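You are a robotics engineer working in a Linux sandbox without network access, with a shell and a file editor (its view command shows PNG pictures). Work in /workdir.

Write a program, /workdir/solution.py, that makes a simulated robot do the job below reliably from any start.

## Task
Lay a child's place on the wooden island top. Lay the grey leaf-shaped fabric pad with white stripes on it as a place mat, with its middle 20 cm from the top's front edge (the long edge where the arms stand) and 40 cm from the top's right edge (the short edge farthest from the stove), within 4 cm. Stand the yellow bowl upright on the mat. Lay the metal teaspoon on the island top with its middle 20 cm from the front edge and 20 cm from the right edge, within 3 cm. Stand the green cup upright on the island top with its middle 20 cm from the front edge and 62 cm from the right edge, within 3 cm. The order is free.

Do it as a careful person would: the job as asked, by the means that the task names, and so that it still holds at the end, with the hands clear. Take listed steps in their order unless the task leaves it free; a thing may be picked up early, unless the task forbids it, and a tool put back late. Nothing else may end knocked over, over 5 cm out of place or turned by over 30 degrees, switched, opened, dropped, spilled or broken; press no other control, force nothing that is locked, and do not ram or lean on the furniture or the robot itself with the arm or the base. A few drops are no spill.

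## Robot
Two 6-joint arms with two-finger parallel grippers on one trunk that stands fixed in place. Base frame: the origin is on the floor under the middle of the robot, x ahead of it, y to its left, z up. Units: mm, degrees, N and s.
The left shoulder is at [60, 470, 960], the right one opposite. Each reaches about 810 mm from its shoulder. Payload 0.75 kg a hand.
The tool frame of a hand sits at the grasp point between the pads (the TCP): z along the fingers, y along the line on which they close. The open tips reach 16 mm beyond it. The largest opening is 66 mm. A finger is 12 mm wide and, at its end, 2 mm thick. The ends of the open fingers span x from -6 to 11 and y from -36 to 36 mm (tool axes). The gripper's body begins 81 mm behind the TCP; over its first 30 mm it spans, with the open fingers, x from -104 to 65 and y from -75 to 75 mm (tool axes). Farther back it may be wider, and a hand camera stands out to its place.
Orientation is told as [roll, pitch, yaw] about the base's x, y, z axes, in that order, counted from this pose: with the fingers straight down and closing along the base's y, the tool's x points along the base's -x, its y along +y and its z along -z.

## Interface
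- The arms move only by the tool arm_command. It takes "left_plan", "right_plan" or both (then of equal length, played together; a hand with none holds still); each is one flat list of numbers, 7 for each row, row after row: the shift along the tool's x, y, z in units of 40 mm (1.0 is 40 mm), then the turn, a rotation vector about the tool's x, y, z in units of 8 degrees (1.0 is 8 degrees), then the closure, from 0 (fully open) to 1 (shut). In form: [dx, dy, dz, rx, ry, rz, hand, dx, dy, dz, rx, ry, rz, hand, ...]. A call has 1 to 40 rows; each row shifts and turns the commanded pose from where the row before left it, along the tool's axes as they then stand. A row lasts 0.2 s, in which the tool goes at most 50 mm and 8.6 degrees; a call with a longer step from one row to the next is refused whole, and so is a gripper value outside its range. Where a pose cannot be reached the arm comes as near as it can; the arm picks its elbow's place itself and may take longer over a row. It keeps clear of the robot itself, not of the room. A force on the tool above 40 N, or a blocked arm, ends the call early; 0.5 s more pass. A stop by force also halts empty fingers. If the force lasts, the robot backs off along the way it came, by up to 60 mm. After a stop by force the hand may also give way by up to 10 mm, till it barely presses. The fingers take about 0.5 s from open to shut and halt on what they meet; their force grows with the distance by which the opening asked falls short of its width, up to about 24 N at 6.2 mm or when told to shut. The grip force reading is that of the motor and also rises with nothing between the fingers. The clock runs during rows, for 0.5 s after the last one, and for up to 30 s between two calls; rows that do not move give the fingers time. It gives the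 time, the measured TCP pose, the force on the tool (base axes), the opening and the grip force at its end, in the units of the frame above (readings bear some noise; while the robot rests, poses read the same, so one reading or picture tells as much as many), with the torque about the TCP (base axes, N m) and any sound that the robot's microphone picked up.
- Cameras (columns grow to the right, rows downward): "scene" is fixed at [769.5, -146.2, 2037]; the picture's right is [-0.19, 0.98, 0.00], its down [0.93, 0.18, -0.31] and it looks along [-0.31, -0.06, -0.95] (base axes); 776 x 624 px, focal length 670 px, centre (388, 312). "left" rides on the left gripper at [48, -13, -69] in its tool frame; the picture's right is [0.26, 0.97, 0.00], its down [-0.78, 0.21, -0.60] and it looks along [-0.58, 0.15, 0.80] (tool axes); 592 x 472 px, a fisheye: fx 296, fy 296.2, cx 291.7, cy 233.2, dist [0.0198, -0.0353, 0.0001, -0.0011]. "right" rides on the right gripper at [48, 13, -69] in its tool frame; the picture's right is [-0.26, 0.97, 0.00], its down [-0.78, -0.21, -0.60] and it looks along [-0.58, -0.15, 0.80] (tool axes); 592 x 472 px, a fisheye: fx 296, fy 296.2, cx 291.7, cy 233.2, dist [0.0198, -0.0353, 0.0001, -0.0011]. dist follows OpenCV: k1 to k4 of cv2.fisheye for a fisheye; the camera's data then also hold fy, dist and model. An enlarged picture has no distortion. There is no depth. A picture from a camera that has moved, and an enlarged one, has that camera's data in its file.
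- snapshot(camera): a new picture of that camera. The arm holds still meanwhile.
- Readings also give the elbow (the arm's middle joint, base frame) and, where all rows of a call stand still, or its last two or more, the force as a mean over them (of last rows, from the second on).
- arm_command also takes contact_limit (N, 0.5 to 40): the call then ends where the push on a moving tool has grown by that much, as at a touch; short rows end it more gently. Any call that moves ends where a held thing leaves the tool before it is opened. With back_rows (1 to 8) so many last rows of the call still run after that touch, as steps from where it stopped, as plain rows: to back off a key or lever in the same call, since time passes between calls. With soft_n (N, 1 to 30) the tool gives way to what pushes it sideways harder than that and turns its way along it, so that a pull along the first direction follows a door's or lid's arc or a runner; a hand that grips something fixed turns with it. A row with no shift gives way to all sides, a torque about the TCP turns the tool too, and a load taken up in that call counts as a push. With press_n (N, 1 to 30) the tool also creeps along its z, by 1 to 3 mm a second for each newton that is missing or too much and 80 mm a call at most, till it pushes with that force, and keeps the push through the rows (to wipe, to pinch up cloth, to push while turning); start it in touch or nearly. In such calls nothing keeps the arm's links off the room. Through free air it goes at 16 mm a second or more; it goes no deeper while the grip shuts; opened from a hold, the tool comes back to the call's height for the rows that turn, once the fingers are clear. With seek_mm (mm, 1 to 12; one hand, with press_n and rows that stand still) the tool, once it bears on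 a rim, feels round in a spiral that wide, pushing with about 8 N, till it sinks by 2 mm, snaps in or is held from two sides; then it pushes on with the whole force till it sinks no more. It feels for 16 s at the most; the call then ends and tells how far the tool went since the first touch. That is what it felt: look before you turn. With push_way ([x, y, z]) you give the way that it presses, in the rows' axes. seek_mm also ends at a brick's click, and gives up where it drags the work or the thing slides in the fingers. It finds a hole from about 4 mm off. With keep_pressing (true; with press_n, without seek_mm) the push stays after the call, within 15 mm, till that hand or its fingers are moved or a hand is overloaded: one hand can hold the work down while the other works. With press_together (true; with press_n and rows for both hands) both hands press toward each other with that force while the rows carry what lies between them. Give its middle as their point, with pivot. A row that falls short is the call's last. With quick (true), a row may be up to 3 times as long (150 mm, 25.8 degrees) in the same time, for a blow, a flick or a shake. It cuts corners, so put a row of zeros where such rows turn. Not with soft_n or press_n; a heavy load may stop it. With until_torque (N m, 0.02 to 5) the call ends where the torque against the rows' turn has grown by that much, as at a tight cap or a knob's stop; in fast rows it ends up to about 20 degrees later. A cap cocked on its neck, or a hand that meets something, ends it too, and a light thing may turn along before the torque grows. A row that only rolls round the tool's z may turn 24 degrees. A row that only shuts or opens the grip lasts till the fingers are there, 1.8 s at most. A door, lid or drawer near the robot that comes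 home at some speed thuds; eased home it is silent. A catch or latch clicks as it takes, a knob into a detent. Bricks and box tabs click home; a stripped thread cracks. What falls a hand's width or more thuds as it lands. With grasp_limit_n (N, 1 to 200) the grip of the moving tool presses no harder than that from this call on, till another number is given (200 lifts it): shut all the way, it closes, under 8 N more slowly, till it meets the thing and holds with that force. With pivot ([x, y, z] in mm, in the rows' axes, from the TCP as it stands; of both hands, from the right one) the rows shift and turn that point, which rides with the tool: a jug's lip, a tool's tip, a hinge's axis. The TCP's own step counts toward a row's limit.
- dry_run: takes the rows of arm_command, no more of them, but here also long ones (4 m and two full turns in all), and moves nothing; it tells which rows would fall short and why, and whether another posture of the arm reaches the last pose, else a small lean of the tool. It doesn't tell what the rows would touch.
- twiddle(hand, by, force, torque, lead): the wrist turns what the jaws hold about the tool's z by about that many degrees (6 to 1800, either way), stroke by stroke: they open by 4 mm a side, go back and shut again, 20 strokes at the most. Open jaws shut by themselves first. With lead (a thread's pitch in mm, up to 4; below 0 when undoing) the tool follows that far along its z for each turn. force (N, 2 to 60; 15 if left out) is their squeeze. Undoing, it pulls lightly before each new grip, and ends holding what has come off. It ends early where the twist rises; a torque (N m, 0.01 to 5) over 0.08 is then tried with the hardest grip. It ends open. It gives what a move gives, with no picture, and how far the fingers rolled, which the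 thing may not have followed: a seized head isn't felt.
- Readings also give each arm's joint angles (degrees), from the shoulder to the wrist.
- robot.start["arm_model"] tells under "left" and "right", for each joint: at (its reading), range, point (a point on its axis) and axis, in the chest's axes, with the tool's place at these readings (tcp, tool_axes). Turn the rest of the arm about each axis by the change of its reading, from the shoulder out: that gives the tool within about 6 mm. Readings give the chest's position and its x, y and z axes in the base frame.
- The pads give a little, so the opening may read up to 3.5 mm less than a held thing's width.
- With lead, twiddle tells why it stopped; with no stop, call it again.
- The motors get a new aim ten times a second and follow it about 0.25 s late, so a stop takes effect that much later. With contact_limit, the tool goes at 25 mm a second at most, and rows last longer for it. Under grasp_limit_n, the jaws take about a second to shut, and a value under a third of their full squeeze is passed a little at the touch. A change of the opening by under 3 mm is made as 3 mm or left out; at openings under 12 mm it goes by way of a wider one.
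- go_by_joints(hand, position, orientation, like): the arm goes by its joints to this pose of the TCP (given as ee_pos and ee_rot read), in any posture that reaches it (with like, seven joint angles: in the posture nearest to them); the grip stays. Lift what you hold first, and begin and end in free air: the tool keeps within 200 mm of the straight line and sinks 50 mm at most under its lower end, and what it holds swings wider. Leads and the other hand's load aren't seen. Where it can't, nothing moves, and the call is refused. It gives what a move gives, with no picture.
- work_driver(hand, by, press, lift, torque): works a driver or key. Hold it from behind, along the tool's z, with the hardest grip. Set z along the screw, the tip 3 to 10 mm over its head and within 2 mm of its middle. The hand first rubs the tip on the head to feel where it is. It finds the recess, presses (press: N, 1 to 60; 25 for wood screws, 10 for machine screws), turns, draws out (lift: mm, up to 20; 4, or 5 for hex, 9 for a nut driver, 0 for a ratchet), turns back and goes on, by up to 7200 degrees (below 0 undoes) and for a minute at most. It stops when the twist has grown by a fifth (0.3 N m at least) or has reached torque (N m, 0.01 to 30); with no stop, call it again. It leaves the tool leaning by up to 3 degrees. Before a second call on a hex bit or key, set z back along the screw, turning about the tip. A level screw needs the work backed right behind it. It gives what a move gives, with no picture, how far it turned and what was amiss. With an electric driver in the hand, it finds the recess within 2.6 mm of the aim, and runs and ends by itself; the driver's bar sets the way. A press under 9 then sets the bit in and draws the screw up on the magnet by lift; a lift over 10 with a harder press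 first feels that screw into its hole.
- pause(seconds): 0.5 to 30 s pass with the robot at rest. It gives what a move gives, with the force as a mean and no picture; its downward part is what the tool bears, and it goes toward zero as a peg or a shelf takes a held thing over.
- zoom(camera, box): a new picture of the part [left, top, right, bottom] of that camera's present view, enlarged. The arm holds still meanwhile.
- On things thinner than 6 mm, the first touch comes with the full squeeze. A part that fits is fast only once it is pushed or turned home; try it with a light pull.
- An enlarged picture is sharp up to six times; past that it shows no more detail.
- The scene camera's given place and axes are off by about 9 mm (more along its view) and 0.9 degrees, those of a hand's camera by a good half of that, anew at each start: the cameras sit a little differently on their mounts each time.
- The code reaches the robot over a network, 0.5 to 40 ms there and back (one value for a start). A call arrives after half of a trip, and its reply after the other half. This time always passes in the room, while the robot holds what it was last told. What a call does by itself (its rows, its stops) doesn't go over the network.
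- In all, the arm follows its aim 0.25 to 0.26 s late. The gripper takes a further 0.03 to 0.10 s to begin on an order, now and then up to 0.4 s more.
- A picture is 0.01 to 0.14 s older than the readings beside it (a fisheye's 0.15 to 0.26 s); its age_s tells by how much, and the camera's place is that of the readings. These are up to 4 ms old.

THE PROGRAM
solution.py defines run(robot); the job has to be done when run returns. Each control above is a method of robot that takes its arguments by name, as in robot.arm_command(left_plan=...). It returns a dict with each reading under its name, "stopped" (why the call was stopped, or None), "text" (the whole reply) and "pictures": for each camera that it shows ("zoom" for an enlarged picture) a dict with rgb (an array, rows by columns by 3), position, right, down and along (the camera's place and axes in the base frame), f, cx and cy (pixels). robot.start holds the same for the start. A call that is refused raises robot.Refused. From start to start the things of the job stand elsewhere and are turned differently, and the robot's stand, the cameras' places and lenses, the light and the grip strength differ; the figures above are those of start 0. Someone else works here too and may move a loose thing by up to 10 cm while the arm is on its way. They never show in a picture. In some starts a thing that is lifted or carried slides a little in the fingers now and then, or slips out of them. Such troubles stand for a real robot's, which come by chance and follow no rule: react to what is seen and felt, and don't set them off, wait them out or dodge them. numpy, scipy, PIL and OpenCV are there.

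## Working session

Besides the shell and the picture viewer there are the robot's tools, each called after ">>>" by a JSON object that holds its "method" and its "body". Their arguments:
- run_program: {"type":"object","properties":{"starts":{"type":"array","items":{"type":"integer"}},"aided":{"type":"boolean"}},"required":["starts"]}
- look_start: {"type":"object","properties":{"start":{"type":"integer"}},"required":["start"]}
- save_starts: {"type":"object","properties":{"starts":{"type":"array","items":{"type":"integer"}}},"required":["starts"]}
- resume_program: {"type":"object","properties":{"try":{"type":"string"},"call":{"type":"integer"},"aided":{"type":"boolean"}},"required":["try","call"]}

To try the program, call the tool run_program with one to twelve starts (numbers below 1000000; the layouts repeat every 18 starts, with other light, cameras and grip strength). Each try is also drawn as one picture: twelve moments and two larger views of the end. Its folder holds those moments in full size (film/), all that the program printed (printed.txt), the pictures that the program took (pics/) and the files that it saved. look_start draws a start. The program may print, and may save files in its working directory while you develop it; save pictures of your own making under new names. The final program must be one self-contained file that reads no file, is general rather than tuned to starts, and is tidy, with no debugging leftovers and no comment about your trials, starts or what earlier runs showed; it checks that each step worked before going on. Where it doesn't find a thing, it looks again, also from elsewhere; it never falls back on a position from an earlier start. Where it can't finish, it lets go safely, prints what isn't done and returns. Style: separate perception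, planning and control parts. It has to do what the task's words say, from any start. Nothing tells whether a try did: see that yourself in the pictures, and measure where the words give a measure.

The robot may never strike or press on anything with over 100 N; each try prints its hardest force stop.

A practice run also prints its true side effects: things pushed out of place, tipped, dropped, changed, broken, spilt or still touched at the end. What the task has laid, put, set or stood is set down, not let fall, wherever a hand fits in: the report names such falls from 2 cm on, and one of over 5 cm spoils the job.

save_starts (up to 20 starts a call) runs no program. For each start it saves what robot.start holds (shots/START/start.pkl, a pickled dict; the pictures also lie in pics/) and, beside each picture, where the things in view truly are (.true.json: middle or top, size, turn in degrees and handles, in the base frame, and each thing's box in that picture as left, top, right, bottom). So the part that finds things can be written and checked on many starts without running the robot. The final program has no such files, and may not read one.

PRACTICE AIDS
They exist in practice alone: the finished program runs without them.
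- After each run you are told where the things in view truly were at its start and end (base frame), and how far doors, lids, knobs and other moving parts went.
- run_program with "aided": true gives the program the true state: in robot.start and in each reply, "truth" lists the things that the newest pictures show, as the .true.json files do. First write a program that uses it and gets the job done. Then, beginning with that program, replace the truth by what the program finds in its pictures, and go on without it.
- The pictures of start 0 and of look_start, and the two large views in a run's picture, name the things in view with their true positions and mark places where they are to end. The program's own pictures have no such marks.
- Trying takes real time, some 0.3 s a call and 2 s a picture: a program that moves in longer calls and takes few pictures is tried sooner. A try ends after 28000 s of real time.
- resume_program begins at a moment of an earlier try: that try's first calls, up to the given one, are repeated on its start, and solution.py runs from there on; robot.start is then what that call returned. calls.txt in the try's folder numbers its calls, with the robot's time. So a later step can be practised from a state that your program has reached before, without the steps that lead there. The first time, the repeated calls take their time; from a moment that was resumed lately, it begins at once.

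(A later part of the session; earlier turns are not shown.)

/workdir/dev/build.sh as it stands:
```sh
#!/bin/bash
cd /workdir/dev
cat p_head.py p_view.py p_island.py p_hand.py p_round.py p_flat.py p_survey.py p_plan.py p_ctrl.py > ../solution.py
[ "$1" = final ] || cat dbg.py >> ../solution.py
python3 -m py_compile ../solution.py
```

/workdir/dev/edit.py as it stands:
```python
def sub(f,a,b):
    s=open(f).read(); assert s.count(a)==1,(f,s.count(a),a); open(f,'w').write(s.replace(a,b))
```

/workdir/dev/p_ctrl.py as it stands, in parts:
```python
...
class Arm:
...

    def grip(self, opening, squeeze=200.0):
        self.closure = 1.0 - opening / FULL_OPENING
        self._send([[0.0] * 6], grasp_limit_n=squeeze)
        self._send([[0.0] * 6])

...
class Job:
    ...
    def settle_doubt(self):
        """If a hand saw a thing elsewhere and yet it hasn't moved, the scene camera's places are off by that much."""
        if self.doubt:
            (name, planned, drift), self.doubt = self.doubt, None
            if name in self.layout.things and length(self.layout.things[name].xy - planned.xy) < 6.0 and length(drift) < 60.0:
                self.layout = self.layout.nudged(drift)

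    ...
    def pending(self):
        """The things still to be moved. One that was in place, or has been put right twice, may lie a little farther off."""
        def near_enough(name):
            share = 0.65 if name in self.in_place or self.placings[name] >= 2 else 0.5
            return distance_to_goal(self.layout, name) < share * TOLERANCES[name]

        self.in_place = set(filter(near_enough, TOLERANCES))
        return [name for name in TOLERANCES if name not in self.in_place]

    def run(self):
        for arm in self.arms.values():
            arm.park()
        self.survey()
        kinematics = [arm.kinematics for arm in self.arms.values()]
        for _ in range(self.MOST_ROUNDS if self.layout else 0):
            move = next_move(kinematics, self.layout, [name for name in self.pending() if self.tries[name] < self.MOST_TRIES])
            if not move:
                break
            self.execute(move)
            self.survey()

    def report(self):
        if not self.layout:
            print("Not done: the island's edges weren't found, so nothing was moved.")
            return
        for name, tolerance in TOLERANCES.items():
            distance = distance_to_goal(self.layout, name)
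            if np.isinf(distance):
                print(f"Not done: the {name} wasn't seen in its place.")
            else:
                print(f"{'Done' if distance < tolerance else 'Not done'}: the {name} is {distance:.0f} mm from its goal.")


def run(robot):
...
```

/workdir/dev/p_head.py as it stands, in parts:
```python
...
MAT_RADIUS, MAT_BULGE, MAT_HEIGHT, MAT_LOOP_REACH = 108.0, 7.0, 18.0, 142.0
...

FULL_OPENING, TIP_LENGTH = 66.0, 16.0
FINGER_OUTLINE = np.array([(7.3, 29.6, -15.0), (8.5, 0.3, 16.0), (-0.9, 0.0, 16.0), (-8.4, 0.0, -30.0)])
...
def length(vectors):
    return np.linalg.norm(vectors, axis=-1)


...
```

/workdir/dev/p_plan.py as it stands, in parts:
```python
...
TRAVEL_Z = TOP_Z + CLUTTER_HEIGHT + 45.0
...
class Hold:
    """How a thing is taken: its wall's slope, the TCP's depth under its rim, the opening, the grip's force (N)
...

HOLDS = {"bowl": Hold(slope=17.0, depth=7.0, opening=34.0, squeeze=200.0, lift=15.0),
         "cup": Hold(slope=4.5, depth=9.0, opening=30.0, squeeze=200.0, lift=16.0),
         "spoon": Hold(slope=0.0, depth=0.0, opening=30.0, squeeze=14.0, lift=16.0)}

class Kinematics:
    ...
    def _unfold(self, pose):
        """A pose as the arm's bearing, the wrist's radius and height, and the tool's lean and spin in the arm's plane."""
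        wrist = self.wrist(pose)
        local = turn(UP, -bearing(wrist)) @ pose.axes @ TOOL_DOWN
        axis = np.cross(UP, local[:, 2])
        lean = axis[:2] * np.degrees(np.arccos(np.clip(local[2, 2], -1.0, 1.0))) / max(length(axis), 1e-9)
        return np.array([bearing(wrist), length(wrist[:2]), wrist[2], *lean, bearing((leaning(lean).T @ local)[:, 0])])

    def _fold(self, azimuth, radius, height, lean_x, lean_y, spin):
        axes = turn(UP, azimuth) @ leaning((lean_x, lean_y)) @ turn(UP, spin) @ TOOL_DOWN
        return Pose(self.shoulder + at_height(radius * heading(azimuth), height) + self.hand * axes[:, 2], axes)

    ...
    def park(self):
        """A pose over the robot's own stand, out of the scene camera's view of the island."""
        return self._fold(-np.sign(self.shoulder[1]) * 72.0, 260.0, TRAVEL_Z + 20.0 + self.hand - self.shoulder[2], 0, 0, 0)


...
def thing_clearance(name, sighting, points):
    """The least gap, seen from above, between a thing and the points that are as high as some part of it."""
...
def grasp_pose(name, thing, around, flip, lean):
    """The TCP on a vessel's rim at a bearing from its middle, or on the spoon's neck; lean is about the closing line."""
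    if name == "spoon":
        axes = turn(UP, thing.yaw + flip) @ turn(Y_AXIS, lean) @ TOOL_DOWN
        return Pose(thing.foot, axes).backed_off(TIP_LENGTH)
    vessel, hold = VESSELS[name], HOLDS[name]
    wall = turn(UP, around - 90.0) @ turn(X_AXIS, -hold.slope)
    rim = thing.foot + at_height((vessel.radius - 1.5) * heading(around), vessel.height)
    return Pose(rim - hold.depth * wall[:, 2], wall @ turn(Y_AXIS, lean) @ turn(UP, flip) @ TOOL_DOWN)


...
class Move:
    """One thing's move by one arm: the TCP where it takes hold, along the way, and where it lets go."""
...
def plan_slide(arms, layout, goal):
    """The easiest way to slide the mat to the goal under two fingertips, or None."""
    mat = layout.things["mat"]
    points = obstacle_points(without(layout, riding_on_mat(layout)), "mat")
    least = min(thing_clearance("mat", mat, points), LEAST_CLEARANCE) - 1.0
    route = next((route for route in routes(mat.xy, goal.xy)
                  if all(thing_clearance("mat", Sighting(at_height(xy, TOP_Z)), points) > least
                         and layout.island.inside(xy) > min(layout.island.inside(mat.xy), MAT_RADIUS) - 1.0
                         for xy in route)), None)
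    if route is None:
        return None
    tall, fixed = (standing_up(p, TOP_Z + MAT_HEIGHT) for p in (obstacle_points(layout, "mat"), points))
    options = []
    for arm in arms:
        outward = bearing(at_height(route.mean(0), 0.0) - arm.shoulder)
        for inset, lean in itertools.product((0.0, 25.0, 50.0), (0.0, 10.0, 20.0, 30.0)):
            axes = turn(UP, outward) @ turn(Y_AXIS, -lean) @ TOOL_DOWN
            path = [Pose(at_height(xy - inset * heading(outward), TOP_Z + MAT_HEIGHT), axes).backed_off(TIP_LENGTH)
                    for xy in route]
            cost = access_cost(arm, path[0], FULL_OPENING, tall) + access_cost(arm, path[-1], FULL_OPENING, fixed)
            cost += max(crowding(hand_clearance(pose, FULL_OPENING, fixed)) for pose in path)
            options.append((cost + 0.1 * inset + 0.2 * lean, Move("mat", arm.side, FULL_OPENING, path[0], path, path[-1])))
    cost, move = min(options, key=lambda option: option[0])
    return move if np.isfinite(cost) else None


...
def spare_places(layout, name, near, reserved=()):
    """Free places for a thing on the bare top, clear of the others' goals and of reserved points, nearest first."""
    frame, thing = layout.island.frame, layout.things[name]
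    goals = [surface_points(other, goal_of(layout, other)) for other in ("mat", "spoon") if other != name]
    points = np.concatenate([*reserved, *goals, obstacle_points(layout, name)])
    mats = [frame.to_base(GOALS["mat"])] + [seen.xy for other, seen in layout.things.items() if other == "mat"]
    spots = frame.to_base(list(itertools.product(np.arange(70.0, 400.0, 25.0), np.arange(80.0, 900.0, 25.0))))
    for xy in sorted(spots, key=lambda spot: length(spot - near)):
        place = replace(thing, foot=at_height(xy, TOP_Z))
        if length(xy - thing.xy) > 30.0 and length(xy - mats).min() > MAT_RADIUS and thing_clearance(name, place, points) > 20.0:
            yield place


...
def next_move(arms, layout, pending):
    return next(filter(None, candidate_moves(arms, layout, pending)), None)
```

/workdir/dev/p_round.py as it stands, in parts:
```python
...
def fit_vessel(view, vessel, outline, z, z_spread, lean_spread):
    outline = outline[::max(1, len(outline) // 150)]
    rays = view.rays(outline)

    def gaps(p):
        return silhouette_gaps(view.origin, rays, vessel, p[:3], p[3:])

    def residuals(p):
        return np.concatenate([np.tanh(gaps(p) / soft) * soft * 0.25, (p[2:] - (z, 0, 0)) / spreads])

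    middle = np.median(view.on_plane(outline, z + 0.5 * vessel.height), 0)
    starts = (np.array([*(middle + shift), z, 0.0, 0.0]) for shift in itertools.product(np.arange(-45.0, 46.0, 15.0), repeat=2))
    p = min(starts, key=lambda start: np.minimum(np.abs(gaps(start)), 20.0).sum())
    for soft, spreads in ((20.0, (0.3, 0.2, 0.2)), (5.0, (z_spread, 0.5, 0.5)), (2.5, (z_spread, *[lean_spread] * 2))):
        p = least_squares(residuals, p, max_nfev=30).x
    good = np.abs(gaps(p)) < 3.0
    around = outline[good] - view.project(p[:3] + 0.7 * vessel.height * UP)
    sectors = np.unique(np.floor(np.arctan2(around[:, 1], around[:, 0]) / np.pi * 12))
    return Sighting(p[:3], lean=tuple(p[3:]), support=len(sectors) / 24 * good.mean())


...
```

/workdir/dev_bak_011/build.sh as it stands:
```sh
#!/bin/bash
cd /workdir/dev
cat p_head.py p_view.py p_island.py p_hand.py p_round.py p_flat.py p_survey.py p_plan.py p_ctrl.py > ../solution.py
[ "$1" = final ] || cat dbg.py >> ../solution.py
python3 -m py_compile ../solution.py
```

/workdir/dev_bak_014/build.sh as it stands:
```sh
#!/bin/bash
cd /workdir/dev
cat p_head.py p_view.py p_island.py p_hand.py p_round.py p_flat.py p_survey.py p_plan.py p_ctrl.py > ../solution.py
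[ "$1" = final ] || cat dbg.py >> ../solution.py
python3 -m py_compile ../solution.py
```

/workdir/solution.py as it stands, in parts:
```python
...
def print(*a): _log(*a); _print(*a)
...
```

```bash
cd /workdir/dev; for d in ../runs/00[89]_start* ../runs/01[1-5]_start*; do python3 summ.py $d 2>/dev/null | grep -o '\[[a-z]* MOVED[^@]*@[0-9]* d[0-9>-]*' | sed "s#^#${d:8} #"; done; ./build.sh final; python3 -m pyflakes ../solution.py; awk 'length>120{print FILENAME": "FNR": "length}' ../solution.py; wc -l ../solution.py; python3 - <<'EOF'
import re,ast
s=open('/workdir/solution.py').read()
t=ast.parse(s)
names=set()
for n in ast.walk(t):
    if isinstance(n,(ast.FunctionDef,ast.ClassDef)): names.add(n.name)
for n in t.body:
    if isinstance(n,ast.Assign):
        for x in ast.walk(n.targets[0]):
            if isinstance(x,ast.Name): names.add(x.id)
for n in sorted(names):
    c=len(re.findall(r'\b'+n+r'\b',s))
    if c<2: print('unused',n)
EOF
```

```text
008_start0 [bowl MOVED [ 93 -15   0] @25 d187->134
008_start2 [bowl MOVED [-24  72   0] @63 d202->134
008_start2 [bowl MOVED [-3 11  0] @65 d134->94
008_start3 [cup MOVED [-53 -62   0] @53 d164->92
009_start2 [spoon MOVED [-41  86   0] @22 d188->115
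009_start6 [spoon MOVED [90 15  0] @82 d186->115
009_start7 [bowl MOVED [-28 -48   0] @30 d218->74
011_start10 [cup MOVED [ 52 -21   0] @56 d157->123
011_start11 [bowl MOVED [87  0  0] @22 d198->138
011_start12 [spoon MOVED [ 40 -63   0] @90 d183->101
012_start14 [cup MOVED [-84  40   0] @20 d162->113
012_start16 [bowl MOVED [-69  39   0] @20 d202->82
012_start7 [spoon MOVED [ 29 -56   0] @57 d69->70
013_start18 [cup MOVED [83 17  0] @20 d167->150
013_start21 [bowl MOVED [ 67 -34   0] @20 d200->154
013_start22 [bowl MOVED [67  4  0] @20 d198->163
013_start23 [spoon MOVED [ 12 -51   0] @94 d65->70
013_start27 [cup MOVED [ 9 52  0] @113 d158->86
014_start45 [spoon MOVED [  8 -57   0] @98 d187->260
014_start5 [cup MOVED [ 62 -24   0] @21 d165->147
014_start52 [spoon MOVED [ 45 -80   0] @95 d179->279
015_start10 [bowl MOVED [-28 -49   0] @27 d120->88
015_start24 [bowl MOVED [-55 -39   0] @21 d200->77
015_start4 [bowl MOVED [-54   1   0] @21 d205->84
../solution.py: 455: 128
../solution.py: 757: 122
../solution.py: 782: 124
../solution.py: 821: 121
../solution.py: 960: 123
../solution.py: 1006: 129
../solution.py: 1238: 126
../solution.py: 1379: 125
../solution.py: 1393: 126
../solution.py: 1408: 122
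1417 ../solution.py
python3.13: No module named pyflakes
```

```bash
cd /workdir/dev; cat > e16.py <<'EOF'
from edit import sub
sub('p_round.py','''    starts = (np.array([*(middle + shift), z, 0.0, 0.0]) for shift in itertools.product(np.arange(-45.0, 46.0, 15.0), repeat=2))
''','''    shifts = itertools.product(np.arange(-45.0, 46.0, 15.0), repeat=2)
    starts = (np.array([*(middle + shift), z, 0.0, 0.0]) for shift in shifts)
''')
sub('p_plan.py','''        """A pose as the arm's bearing, the wrist's radius and height, and the tool's lean and spin in the arm's plane."""
''','''        """A pose as the arm's bearing, the wrist's radius and height, and the tool's lean and spin."""
''')
sub('p_plan.py','''        return self._fold(-np.sign(self.shoulder[1]) * 72.0, 260.0, TRAVEL_Z + 20.0 + self.hand - self.shoulder[2], 0, 0, 0)
''','''        height = TRAVEL_Z + 20.0 + self.hand - self.shoulder[2]
        return self._fold(-np.sign(self.shoulder[1]) * 72.0, 260.0, height, 0.0, 0.0, 0.0)
''')
sub('p_plan.py','''    """The TCP on a vessel's rim at a bearing from its middle, or on the spoon's neck; lean is about the closing line."""
''','''    """The TCP on a vessel's rim at a bearing from its middle, or on the spoon's neck, leant about the closing line."""
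''')
sub('p_plan.py','''            options.append((cost + 0.1 * inset + 0.2 * lean, Move("mat", arm.side, FULL_OPENING, path[0], path, path[-1])))
''','''            cost += 0.1 * inset + 0.2 * lean
            options.append((cost, Move("mat", arm.side, FULL_OPENING, path[0], path, path[-1])))
''')
sub('p_plan.py','''        if length(xy - thing.xy) > 30.0 and length(xy - mats).min() > MAT_RADIUS and thing_clearance(name, place, points) > 20.0:
''','''        if (length(xy - thing.xy) > 30.0 and length(xy - mats).min() > MAT_RADIUS
                and thing_clearance(name, place, points) > 20.0):
''')
sub('p_ctrl.py','''            if name in self.layout.things and length(self.layout.things[name].xy - planned.xy) < 6.0 and length(drift) < 60.0:
''','''            now = self.layout.things.get(name)
            if now and length(now.xy - planned.xy) < 6.0 and length(drift) < 60.0:
''')
sub('p_ctrl.py','''        """The things still to be moved. One that was in place, or has been put right twice, may lie a little farther off."""
''','''        """The things still to be moved. One that was in place, or was put there twice, may lie a little farther off."""
''')
sub('p_ctrl.py','''            move = next_move(kinematics, self.layout, [name for name in self.pending() if self.tries[name] < self.MOST_TRIES])
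''','''            wanted = [name for name in self.pending() if self.tries[name] < self.MOST_TRIES]
            move = next_move(kinematics, self.layout, wanted)
''')
sub('p_ctrl.py','''            else:
                print(f"{'Done' if distance < tolerance else 'Not done'}: the {name} is {distance:.0f} mm from its goal.")
''','''            else:
                verdict = "Done" if distance < tolerance else "Not done"
                print(f"{verdict}: the {name} is {distance:.0f} mm from its goal.")
''')
sub('p_ctrl.py','''    def grip(self, opening, squeeze=200.0):
''','''    def grip(self, opening, squeeze=FULL_SQUEEZE):
''')
sub('p_plan.py','''HOLDS = {"bowl": Hold(slope=17.0, depth=7.0, opening=34.0, squeeze=200.0, lift=15.0),
         "cup": Hold(slope=4.5, depth=9.0, opening=30.0, squeeze=200.0, lift=16.0),
''','''# A hard pinch would roll the spoon's flat neck onto its side.
HOLDS = {"bowl": Hold(slope=17.0, depth=7.0, opening=34.0, squeeze=FULL_SQUEEZE, lift=15.0),
         "cup": Hold(slope=4.5, depth=9.0, opening=30.0, squeeze=FULL_SQUEEZE, lift=16.0),
''')
sub('p_head.py','FULL_OPENING, TIP_LENGTH = 66.0, 16.0','FULL_OPENING, FULL_SQUEEZE, TIP_LENGTH = 66.0, 200.0, 16.0')
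EOF
PYTHONPATH=. python3 e16.py && ./build.sh final; awk 'length>120{print FILENAME": "FNR": "length}' ../solution.py; grep -n '^# ====' ../solution.py; tail -c 300 ../solution.py; grep -n -B3 -A3 '^def correlate\|^def surface_points\|^def in_tool_frame\|^def yellowness\|^def contrast' ../solution.py | cat -A | cut -c1-100
```

```text
37:# ======================================================================== Geometry
108:# ======================================================================== Perception
685:# ======================================================================== Planning
1050:# ======================================================================== Control
     verdict = "Done" if distance < tolerance else "Not done"
                print(f"{verdict}: the {name} is {distance:.0f} mm from its goal.")


def run(robot):
    job = Job(robot)
    try:
        job.run()
    except Setback as setback:
        print(f"Giving up: {setback}.")
    job.report()
219-        return ndimage.map_coordinates(image.astype(np.float32), np.moveaxis(cells, -1, 0), orde
220-$
221-$
222:def contrast(rgb, axis):$
223-    """How much the colour changes along an axis, relative to its brightness."""$
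224-    smooth = np.log(ndimage.gaussian_filter1d(rgb, 1.0, axis=1 - axis) + 25.0)$
225-    return length(np.gradient(smooth, axis=axis))$
--$
309-    return unpack(p) if front >= 20 and right >= 20 else None$
310-$
311-$
312:def in_tool_frame(view, pose):$
313-    other = copy.copy(view)$
314-    other.origin = pose.axes.T @ (view.origin - pose.position)$
315-    other.axes = view.axes @ pose.axes$
--$
360-    return grown(mask, 7)$
361-$
362-$
363:def yellowness(rgb):$
364-    r, g, b = np.moveaxis(rgb, -1, 0)$
365-    return (g - b - 0.7 * np.maximum(r - g, 0) - 3.0 * np.maximum(g - r, 0)) / (g + 30.0)$
366-$
--$
470-    return max((fit for fit in fits if fit.support > 0.3), key=lambda fit: fit.support, default=
471-$
472-$
473:def correlate(image, kernel):$
474-    return cv2.filter2D(image.astype(np.float32), -1, kernel.astype(np.float32), borderType=cv2.
475-$
476-$
--$
577-        found = match_spoon(view, Frame(found.xy, found.yaw), (-10.0, 10.0), (-6.0, 6.0), yaws, 
578-    return found if found.support > least_support else None$
579-$
580:def surface_points(name, sighting):$
581-    """Points spread over a thing's outside."""$
582-    around = heading(np.arange(0.0, 360.0, 10.0))$
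583-    if name in VESSELS:$
```

```bash
cd /workdir/dev; echo >> p_flat.py; ./build.sh final; sed -n 576,584p ../solution.py; grep -n 'dev only\|truth\|open(' ../solution.py; md5sum ../solution.py; cp ../solution.py ../dev/final_v1.py
```

```text
        yaws = found.yaw + np.arange(-4.0, 4.1, 1.0)
        found = match_spoon(view, Frame(found.xy, found.yaw), (-10.0, 10.0), (-6.0, 6.0), yaws, 0.8)
    return found if found.support > least_support else None


def surface_points(name, sighting):
    """Points spread over a thing's outside."""
    around = heading(np.arange(0.0, 360.0, 10.0))
    if name in VESSELS:
f384370393511c4c37224c401b0d1c5b  ../solution.py
```

>>> {"method": "run_program", "body": {"starts": [108,109,110,111,112,113,114,115,116,117,118,119]}}

```text
start 108: the program ran to its end; ended at 233 s after 153 calls; force stops 0; side effects: none; picture: runs/016_start108/film.png
truly, at the start (base frame, mm): pot holder middle [540.0, -250.0, 914.0], turned 90.0 degrees; island top top [560.0, -90.0, 905.0], turned 90.0 degrees; toddler bowl middle [385.0, 109.0, 928.0], turned 81.0 degrees; teaspoon middle [365.0, -296.0, 912.0], turned 90.0 degrees; toddler cup middle [365.0, 236.0, 948.0], turned -44.0 degrees
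truly, at the end (base frame, mm): pot holder middle [508.0, -86.0, 914.0], turned 89.0 degrees; island top top [560.0, -90.0, 905.0], turned 90.0 degrees; toddler bowl middle [500.0, -89.0, 946.0], turned 84.0 degrees; teaspoon middle [495.0, -284.0, 912.0], turned 1.0 degrees; toddler cup middle [501.0, 128.0, 948.0], turned -35.0 degrees; baby bottle middle [492.0, 415.0, 980.0], turned -30.0 degrees
Done: the mat is 8 mm from its goal.
Done: the bowl is 9 mm from its goal.
Done: the cup is 0 mm from its goal.
Done: the spoon is 8 mm from its goal.

start 109: the program ran to its end; ended at 232 s after 153 calls; force stops 0; side effects: none; picture: runs/016_start109/film.png
truly, at the start (base frame, mm): pot holder middle [540.0, -200.0, 914.0], turned 90.0 degrees; island top top [560.0, -40.0, 905.0], turned 90.0 degrees; toddler bowl middle [476.0, 158.0, 928.0], turned 173.0 degrees; teaspoon middle [332.0, -256.0, 912.0], turned 90.0 degrees; toddler cup middle [529.0, 298.0, 948.0], turned 29.0 degrees
truly, at the end (base frame, mm): pot holder middle [521.0, -32.0, 914.0], turned 88.0 degrees; toddler bowl middle [508.0, -36.0, 946.0], turned 175.0 degrees; teaspoon middle [491.0, -231.0, 912.0], turned -1.0 degrees; toddler cup middle [502.0, 177.0, 948.0], turned -8.0 degrees; baby bottle middle [492.0, 465.0, 980.0], turned -30.0 degrees
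Done: the mat is 11 mm from its goal.
Done: the bowl is 6 mm from its goal.
Done: the cup is 1 mm from its goal.
Done: the spoon is 12 mm from its goal.

start 110: the program ran to its end; ended at 225 s after 149 calls; force stops 0; side effects: none; picture: runs/016_start110/film.png
truly, at the start (base frame, mm): pot holder middle [490.0, -250.0, 914.0], turned 90.0 degrees; island top top [510.0, -90.0, 905.0], turned 90.0 degrees; toddler bowl middle [464.0, 144.0, 928.0], turned -66.0 degrees; teaspoon middle [332.0, -355.0, 912.0], turned 90.0 degrees; toddler cup middle [296.0, 247.0, 948.0], turned 140.0 degrees; baby bottle middle [442.0, 415.0, 980.0], turned -30.0 degrees; toddler cup middle [680.0, -40.0, 948.0], turned 90.0 degrees
truly, at the end (base frame, mm): pot holder middle [459.0, -89.0, 915.0], turned 89.0 degrees; island top top [510.0, -90.0, 905.0], turned 90.0 degrees; toddler bowl middle [427.0, -88.0, 944.0], turned -36.0 degrees; teaspoon middle [435.0, -288.0, 912.0], turned 0.0 degrees; toddler cup middle [460.0, 129.0, 948.0], turned 146.0 degrees; baby bottle middle [442.0, 415.0, 980.0], turned -30.0 degrees; baby bottle middle [440.0, 510.0, 1000.0], turned -150.0 degrees
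Starting over with the spoon: the right arm stopped (stopped in row 9 (right hand): the held thing left the tool; the commanded pose is now the measured one).
Done: the mat is 5 mm from its goal.
Done: the bowl is 20 mm from its goal.
Done: the cup is 8 mm from its goal.
Done: the spoon is 15 mm from its goal.

start 111: the program ran to its end; ended at 197 s after 126 calls; force stops 0; side effects: none; picture: runs/016_start111/film.png
truly, at the start (base frame, mm): pot holder middle [490.0, -200.0, 914.0], turned 90.0 degrees; island top top [510.0, -40.0, 905.0], turned 90.0 degrees; toddler bowl middle [323.0, 189.0, 928.0], turned -137.0 degrees; teaspoon middle [289.0, -389.0, 912.0], turned 90.0 degrees; toddler cup middle [487.0, 259.0, 948.0], turned 42.0 degrees; toddler cup middle [680.0, 10.0, 948.0], turned 90.0 degrees; baby bottle middle [442.0, 465.0, 980.0], turned -30.0 degrees
truly, at the end (base frame, mm): pot holder middle [464.0, -41.0, 915.0], turned 89.0 degrees; island top top [510.0, -40.0, 905.0], turned 90.0 degrees; toddler bowl middle [435.0, -53.0, 944.0], turned -175.0 degrees; teaspoon middle [457.0, -251.0, 912.0], turned -1.0 degrees; toddler cup middle [452.0, 177.0, 948.0], turned 43.0 degrees; baby bottle middle [442.0, 465.0, 980.0], turned -30.0 degrees
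Starting over with the cup: the cup isn't where it was.
Done: the mat is 3 mm from its goal.
Done: the bowl is 23 mm from its goal.
Done: the cup is 2 mm from its goal.
Done: the spoon is 13 mm from its goal.

start 112: the program ran to its end; ended at 194 s after 125 calls; force stops 0; side effects: none; picture: runs/016_start112/film.png
truly, at the start (base frame, mm): pot holder middle [490.0, -150.0, 914.0], turned 90.0 degrees; island top top [510.0, 10.0, 905.0], turned 90.0 degrees; toddler bowl middle [383.0, 211.0, 928.0], turned -161.0 degrees; teaspoon middle [287.0, -175.0, 912.0], turned 90.0 degrees; toddler cup middle [345.0, 342.0, 948.0], turned 106.0 degrees; baby bottle middle [442.0, 515.0, 980.0], turned -30.0 degrees
truly, at the end (base frame, mm): pot holder middle [463.0, 17.0, 914.0], turned 88.0 degrees; island top top [510.0, 10.0, 905.0], turned 90.0 degrees; toddler bowl middle [463.0, 23.0, 945.0], turned -161.0 degrees; teaspoon middle [443.0, -189.0, 912.0], turned -2.0 degrees; toddler cup middle [452.0, 231.0, 948.0], turned 112.0 degrees; baby bottle middle [442.0, 515.0, 980.0], turned -30.0 degrees
Starting over with the bowl: the bowl isn't where it was.
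Done: the mat is 5 mm from its goal.
Done: the bowl is 16 mm from its goal.
Done: the cup is 1 mm from its goal.
Done: the spoon is 5 mm from its goal.

start 113: the program ran to its end; ended at 201 s after 125 calls; force stops 0; side effects: none; picture: runs/016_start113/film.png
truly, at the start (base frame, mm): pot holder middle [540.0, -200.0, 914.0], turned 90.0 degrees; island top top [560.0, -40.0, 905.0], turned 90.0 degrees; toddler bowl middle [378.0, 164.0, 928.0], turned 96.0 degrees; teaspoon middle [341.0, -272.0, 912.0], turned 90.0 degrees; toddler cup middle [403.0, 292.0, 948.0], turned 59.0 degrees; baby bottle middle [492.0, 465.0, 980.0], turned -30.0 degrees
truly, at the end (base frame, mm): pot holder middle [515.0, -34.0, 914.0], turned 90.0 degrees; island top top [560.0, -40.0, 905.0], turned 90.0 degrees; toddler bowl middle [505.0, -38.0, 946.0], turned 108.0 degrees; teaspoon middle [501.0, -234.0, 912.0], turned 3.0 degrees; toddler cup middle [511.0, 177.0, 948.0], turned 63.0 degrees; baby bottle middle [492.0, 465.0, 980.0], turned -30.0 degrees
Starting over with the cup: the cup isn't where it was.
Done: the mat is 4 mm from its goal.
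Done: the bowl is 7 mm from its goal.
Done: the cup is 12 mm from its goal.
Done: the spoon is 5 mm from its goal.

start 114: the program ran to its end; ended at 236 s after 154 calls; force stops 0; side effects: none; picture: runs/016_start114/film.png
truly, at the start (base frame, mm): pot holder middle [490.0, -200.0, 914.0], turned 90.0 degrees; island top top [510.0, -40.0, 905.0], turned 90.0 degrees; toddler bowl middle [403.0, 168.0, 928.0], turned -1.0 degrees; teaspoon middle [324.0, -379.0, 912.0], turned 90.0 degrees; toddler cup middle [433.0, 281.0, 948.0], turned -16.0 degrees; toddler cup middle [680.0, 10.0, 948.0], turned 90.0 degrees
truly, at the end (base frame, mm): pot holder middle [462.0, -35.0, 915.0], turned 90.0 degrees; island top top [510.0, -40.0, 905.0], turned 90.0 degrees; toddler bowl middle [435.0, -42.0, 944.0], turned -44.0 degrees; teaspoon middle [448.0, -244.0, 912.0], turned -2.0 degrees; toddler cup middle [453.0, 180.0, 948.0], turned -21.0 degrees; baby bottle middle [442.0, 465.0, 980.0], turned -30.0 degrees
Starting over with the bowl: the bowl isn't where it was.
Done: the mat is 3 mm from its goal.
Done: the bowl is 18 mm from its goal.
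Done: the cup is 2 mm from its goal.
Done: the spoon is 6 mm from its goal.

start 115: the program ran to its end; ended at 276 s after 188 calls; force stops 0; side effects: none; picture: runs/016_start115/film.png
truly, at the start (base frame, mm): pot holder middle [541.0, -199.0, 914.0], turned 90.0 degrees; island top top [560.0, -40.0, 905.0], turned 90.0 degrees; toddler bowl middle [390.0, 150.0, 928.0], turned 90.0 degrees; teaspoon middle [348.0, -270.0, 912.0], turned 90.0 degrees; toddler cup middle [454.0, 269.0, 948.0], turned -163.0 degrees
truly, at the end (base frame, mm): pot holder middle [509.0, -34.0, 914.0], turned 88.0 degrees; island top top [560.0, -40.0, 905.0], turned 90.0 degrees; toddler bowl middle [503.0, -39.0, 945.0], turned 85.0 degrees; teaspoon middle [499.0, -241.0, 912.0], turned -1.0 degrees; toddler cup middle [508.0, 178.0, 948.0], turned 175.0 degrees
Starting over with the bowl: the bowl isn't where it was.
Done: the mat is 7 mm from its goal.
Done: the bowl is 13 mm from its goal.
Done: the cup is 8 mm from its goal.
Done: the spoon is 2 mm from its goal.

start 116: the program ran to its end; ended at 192 s after 126 calls; force stops 0; side effects: none; picture: runs/016_start116/film.png
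truly, at the start (base frame, mm): pot holder middle [490.0, -150.0, 914.0], turned 90.0 degrees; island top top [510.0, 10.0, 905.0], turned 90.0 degrees; toddler bowl middle [386.0, 217.0, 928.0], turned 170.0 degrees; teaspoon middle [313.0, -318.0, 912.0], turned 90.0 degrees; toddler cup middle [351.0, 343.0, 948.0], turned 52.0 degrees; toddler cup middle [680.0, 60.0, 948.0], turned 90.0 degrees
truly, at the end (base frame, mm): pot holder middle [463.0, 14.0, 914.0], turned 90.0 degrees; island top top [510.0, 10.0, 905.0], turned 90.0 degrees; toddler bowl middle [454.0, 15.0, 946.0], turned 133.0 degrees; teaspoon middle [446.0, -186.0, 912.0], turned 2.0 degrees; toddler cup middle [452.0, 229.0, 948.0], turned 54.0 degrees
Starting over with the bowl: the bowl isn't where it was.
Done: the mat is 3 mm from its goal.
Done: the bowl is 5 mm from its goal.
Done: the cup is 1 mm from its goal.
Done: the spoon is 5 mm from its goal.

start 117: the program ran to its end; ended at 231 s after 149 calls; force stops 0; side effects: none; picture: runs/016_start117/film.png
truly, at the start (base frame, mm): pot holder middle [491.0, -199.0, 914.0], turned 90.0 degrees; island top top [510.0, -40.0, 905.0], turned 90.0 degrees; toddler bowl middle [447.0, 154.0, 928.0], turned -82.0 degrees; teaspoon middle [282.0, -218.0, 912.0], turned 90.0 degrees; toddler cup middle [383.0, 299.0, 948.0], turned 82.0 degrees; baby bottle middle [442.0, 465.0, 980.0], turned -30.0 degrees; toddler cup middle [680.0, 10.0, 948.0], turned 90.0 degrees
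truly, at the end (base frame, mm): pot holder middle [459.0, -42.0, 914.0], turned 89.0 degrees; island top top [510.0, -40.0, 905.0], turned 90.0 degrees; toddler bowl middle [454.0, -46.0, 945.0], turned -127.0 degrees; teaspoon middle [451.0, -242.0, 912.0], turned -1.0 degrees; toddler cup middle [454.0, 175.0, 948.0], turned 5.0 degrees; baby bottle middle [442.0, 465.0, 980.0], turned -30.0 degrees
Done: the mat is 5 mm from its goal.
Done: the bowl is 13 mm from its goal.
Done: the cup is 4 mm from its goal.
Done: the spoon is 2 mm from its goal.

start 118: the program ran to its end; ended at 179 s after 117 calls; force stops 0; side effects: none; picture: runs/016_start118/film.png
truly, at the start (base frame, mm): pot holder middle [491.0, -149.0, 914.0], turned 90.0 degrees; island top top [510.0, 10.0, 905.0], turned 90.0 degrees; toddler bowl middle [340.0, 200.0, 928.0], turned 90.0 degrees; teaspoon middle [301.0, -265.0, 912.0], turned 90.0 degrees; toddler cup middle [314.0, 330.0, 948.0], turned -165.0 degrees; toddler cup middle [680.0, 60.0, 948.0], turned 90.0 degrees
truly, at the end (base frame, mm): pot holder middle [466.0, 18.0, 915.0], turned 89.0 degrees; island top top [510.0, 10.0, 905.0], turned 90.0 degrees; toddler bowl middle [441.0, 11.0, 944.0], turned 42.0 degrees; teaspoon middle [443.0, -190.0, 912.0], turned -2.0 degrees; toddler cup middle [447.0, 228.0, 948.0], turned -159.0 degrees; baby bottle middle [442.0, 515.0, 980.0], turned -30.0 degrees
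Done: the mat is 7 mm from its goal.
Done: the bowl is 15 mm from its goal.
Done: the cup is 4 mm from its goal.
Done: the spoon is 7 mm from its goal.

start 119: the program ran to its end; ended at 197 s after 126 calls; force stops 0; side effects: none; picture: runs/016_start119/film.png
truly, at the start (base frame, mm): pot holder middle [491.0, -249.0, 914.0], turned 90.0 degrees; island top top [510.0, -90.0, 905.0], turned 90.0 degrees; toddler bowl middle [329.0, 117.0, 928.0], turned 1.0 degrees; teaspoon middle [283.0, -381.0, 912.0], turned 90.0 degrees; toddler cup middle [458.0, 246.0, 948.0], turned 169.0 degrees; baby bottle middle [442.0, 415.0, 980.0], turned -30.0 degrees; toddler cup middle [680.0, -40.0, 948.0], turned 90.0 degrees
truly, at the end (base frame, mm): pot holder middle [460.0, -92.0, 914.0], turned 89.0 degrees; island top top [510.0, -90.0, 905.0], turned 90.0 degrees; toddler bowl middle [447.0, -84.0, 945.0], turned 2.0 degrees; teaspoon middle [445.0, -289.0, 912.0], turned 0.0 degrees; toddler cup middle [455.0, 127.0, 948.0], turned 147.0 degrees; baby bottle middle [442.0, 415.0, 980.0], turned -30.0 degrees; baby bottle middle [440.0, 510.0, 1000.0], turned -150.0 degrees
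Starting over with the spoon: the spoon isn't where it was.
Done: the mat is 3 mm from its goal.
Done: the bowl is 8 mm from its goal.
Done: the cup is 5 mm from its goal.
Done: the spoon is 5 mm from its goal.
```

```bash
cd /workdir; ls runs/016_start115 runs/016_start115/film; head -c 1500 runs/016_start115/calls.txt
```

```text
runs/016_start115:
calls.txt
film
film.png
pics
printed.txt
solution.py

runs/016_start115/film:
00_0s.png
01_21s.png
02_40s.png
03_54s.png
04_77s.png
05_96s.png
06_116s.png
07_141s.png
08_179s.png
09_211s.png
10_241s.png
11_276s.png
1 3.9 s arm_command
2 9.4 s arm_command
3 9.4 s snapshot
4 15.5 s arm_command
5 15.5 s snapshot
6 18.1 s arm_command
7 18.1 s snapshot
8 20.9 s arm_command
9 22.8 s arm_command
10 24.3 s arm_command
11 29.4 s arm_command
12 31.2 s arm_command
13 33.3 s arm_command
14 35.2 s arm_command
15 36.9 s arm_command
16 40.4 s arm_command
17 40.4 s snapshot
18 45.3 s arm_command
19 45.3 s snapshot
20 47.8 s arm_command
21 47.8 s snapshot
22 54.0 s arm_command
23 54.0 s snapshot
24 56.2 s arm_command
25 56.2 s snapshot
26 58.5 s arm_command
27 58.5 s snapshot
28 60.0 s arm_command
29 61.9 s arm_command
30 62.8 s arm_command
31 63.5 s arm_command
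32 63.5 s snapshot
33 66.0 s arm_command
34 66.0 s snapshot
35 67.2 s arm_command
36 67.2 s snapshot
37 68.4 s arm_command
38 68.4 s snapshot
39 70.1 s arm_command
40 70.1 s snapshot
41 71.8 s arm_command
42 71.8 s snapshot
43 73.6 s arm_command
44 73.6 s snapshot
45 75.4 s arm_command
46 75.5 s snapshot
47 77.3 s arm_command
48 79.2 s arm_command
49 80.7 s arm_command
50 81.8 s arm_command
51 82.8 s arm_command
52 83.5 s arm_command
53 85.4 s arm_command
54 86.9 s arm_command
55 90.6 s arm_command
56 90.6 s snapshot
57 96.1 s arm_command
58 96.1 s snapshot
59 99.0 s arm_command
60 99.0 s snapshot
61 101.0 s arm_command
62 101.0 s snapshot
63 103.1 s arm_command
64 104.2 s arm_command
65 106.2 s arm_command
66 107.7 s arm_command
67 108.8 s arm_command
68 111.4 s arm_command
69 112.1 s arm_command
70 114.5 s arm_command
71 116.0 s arm_command
72
```

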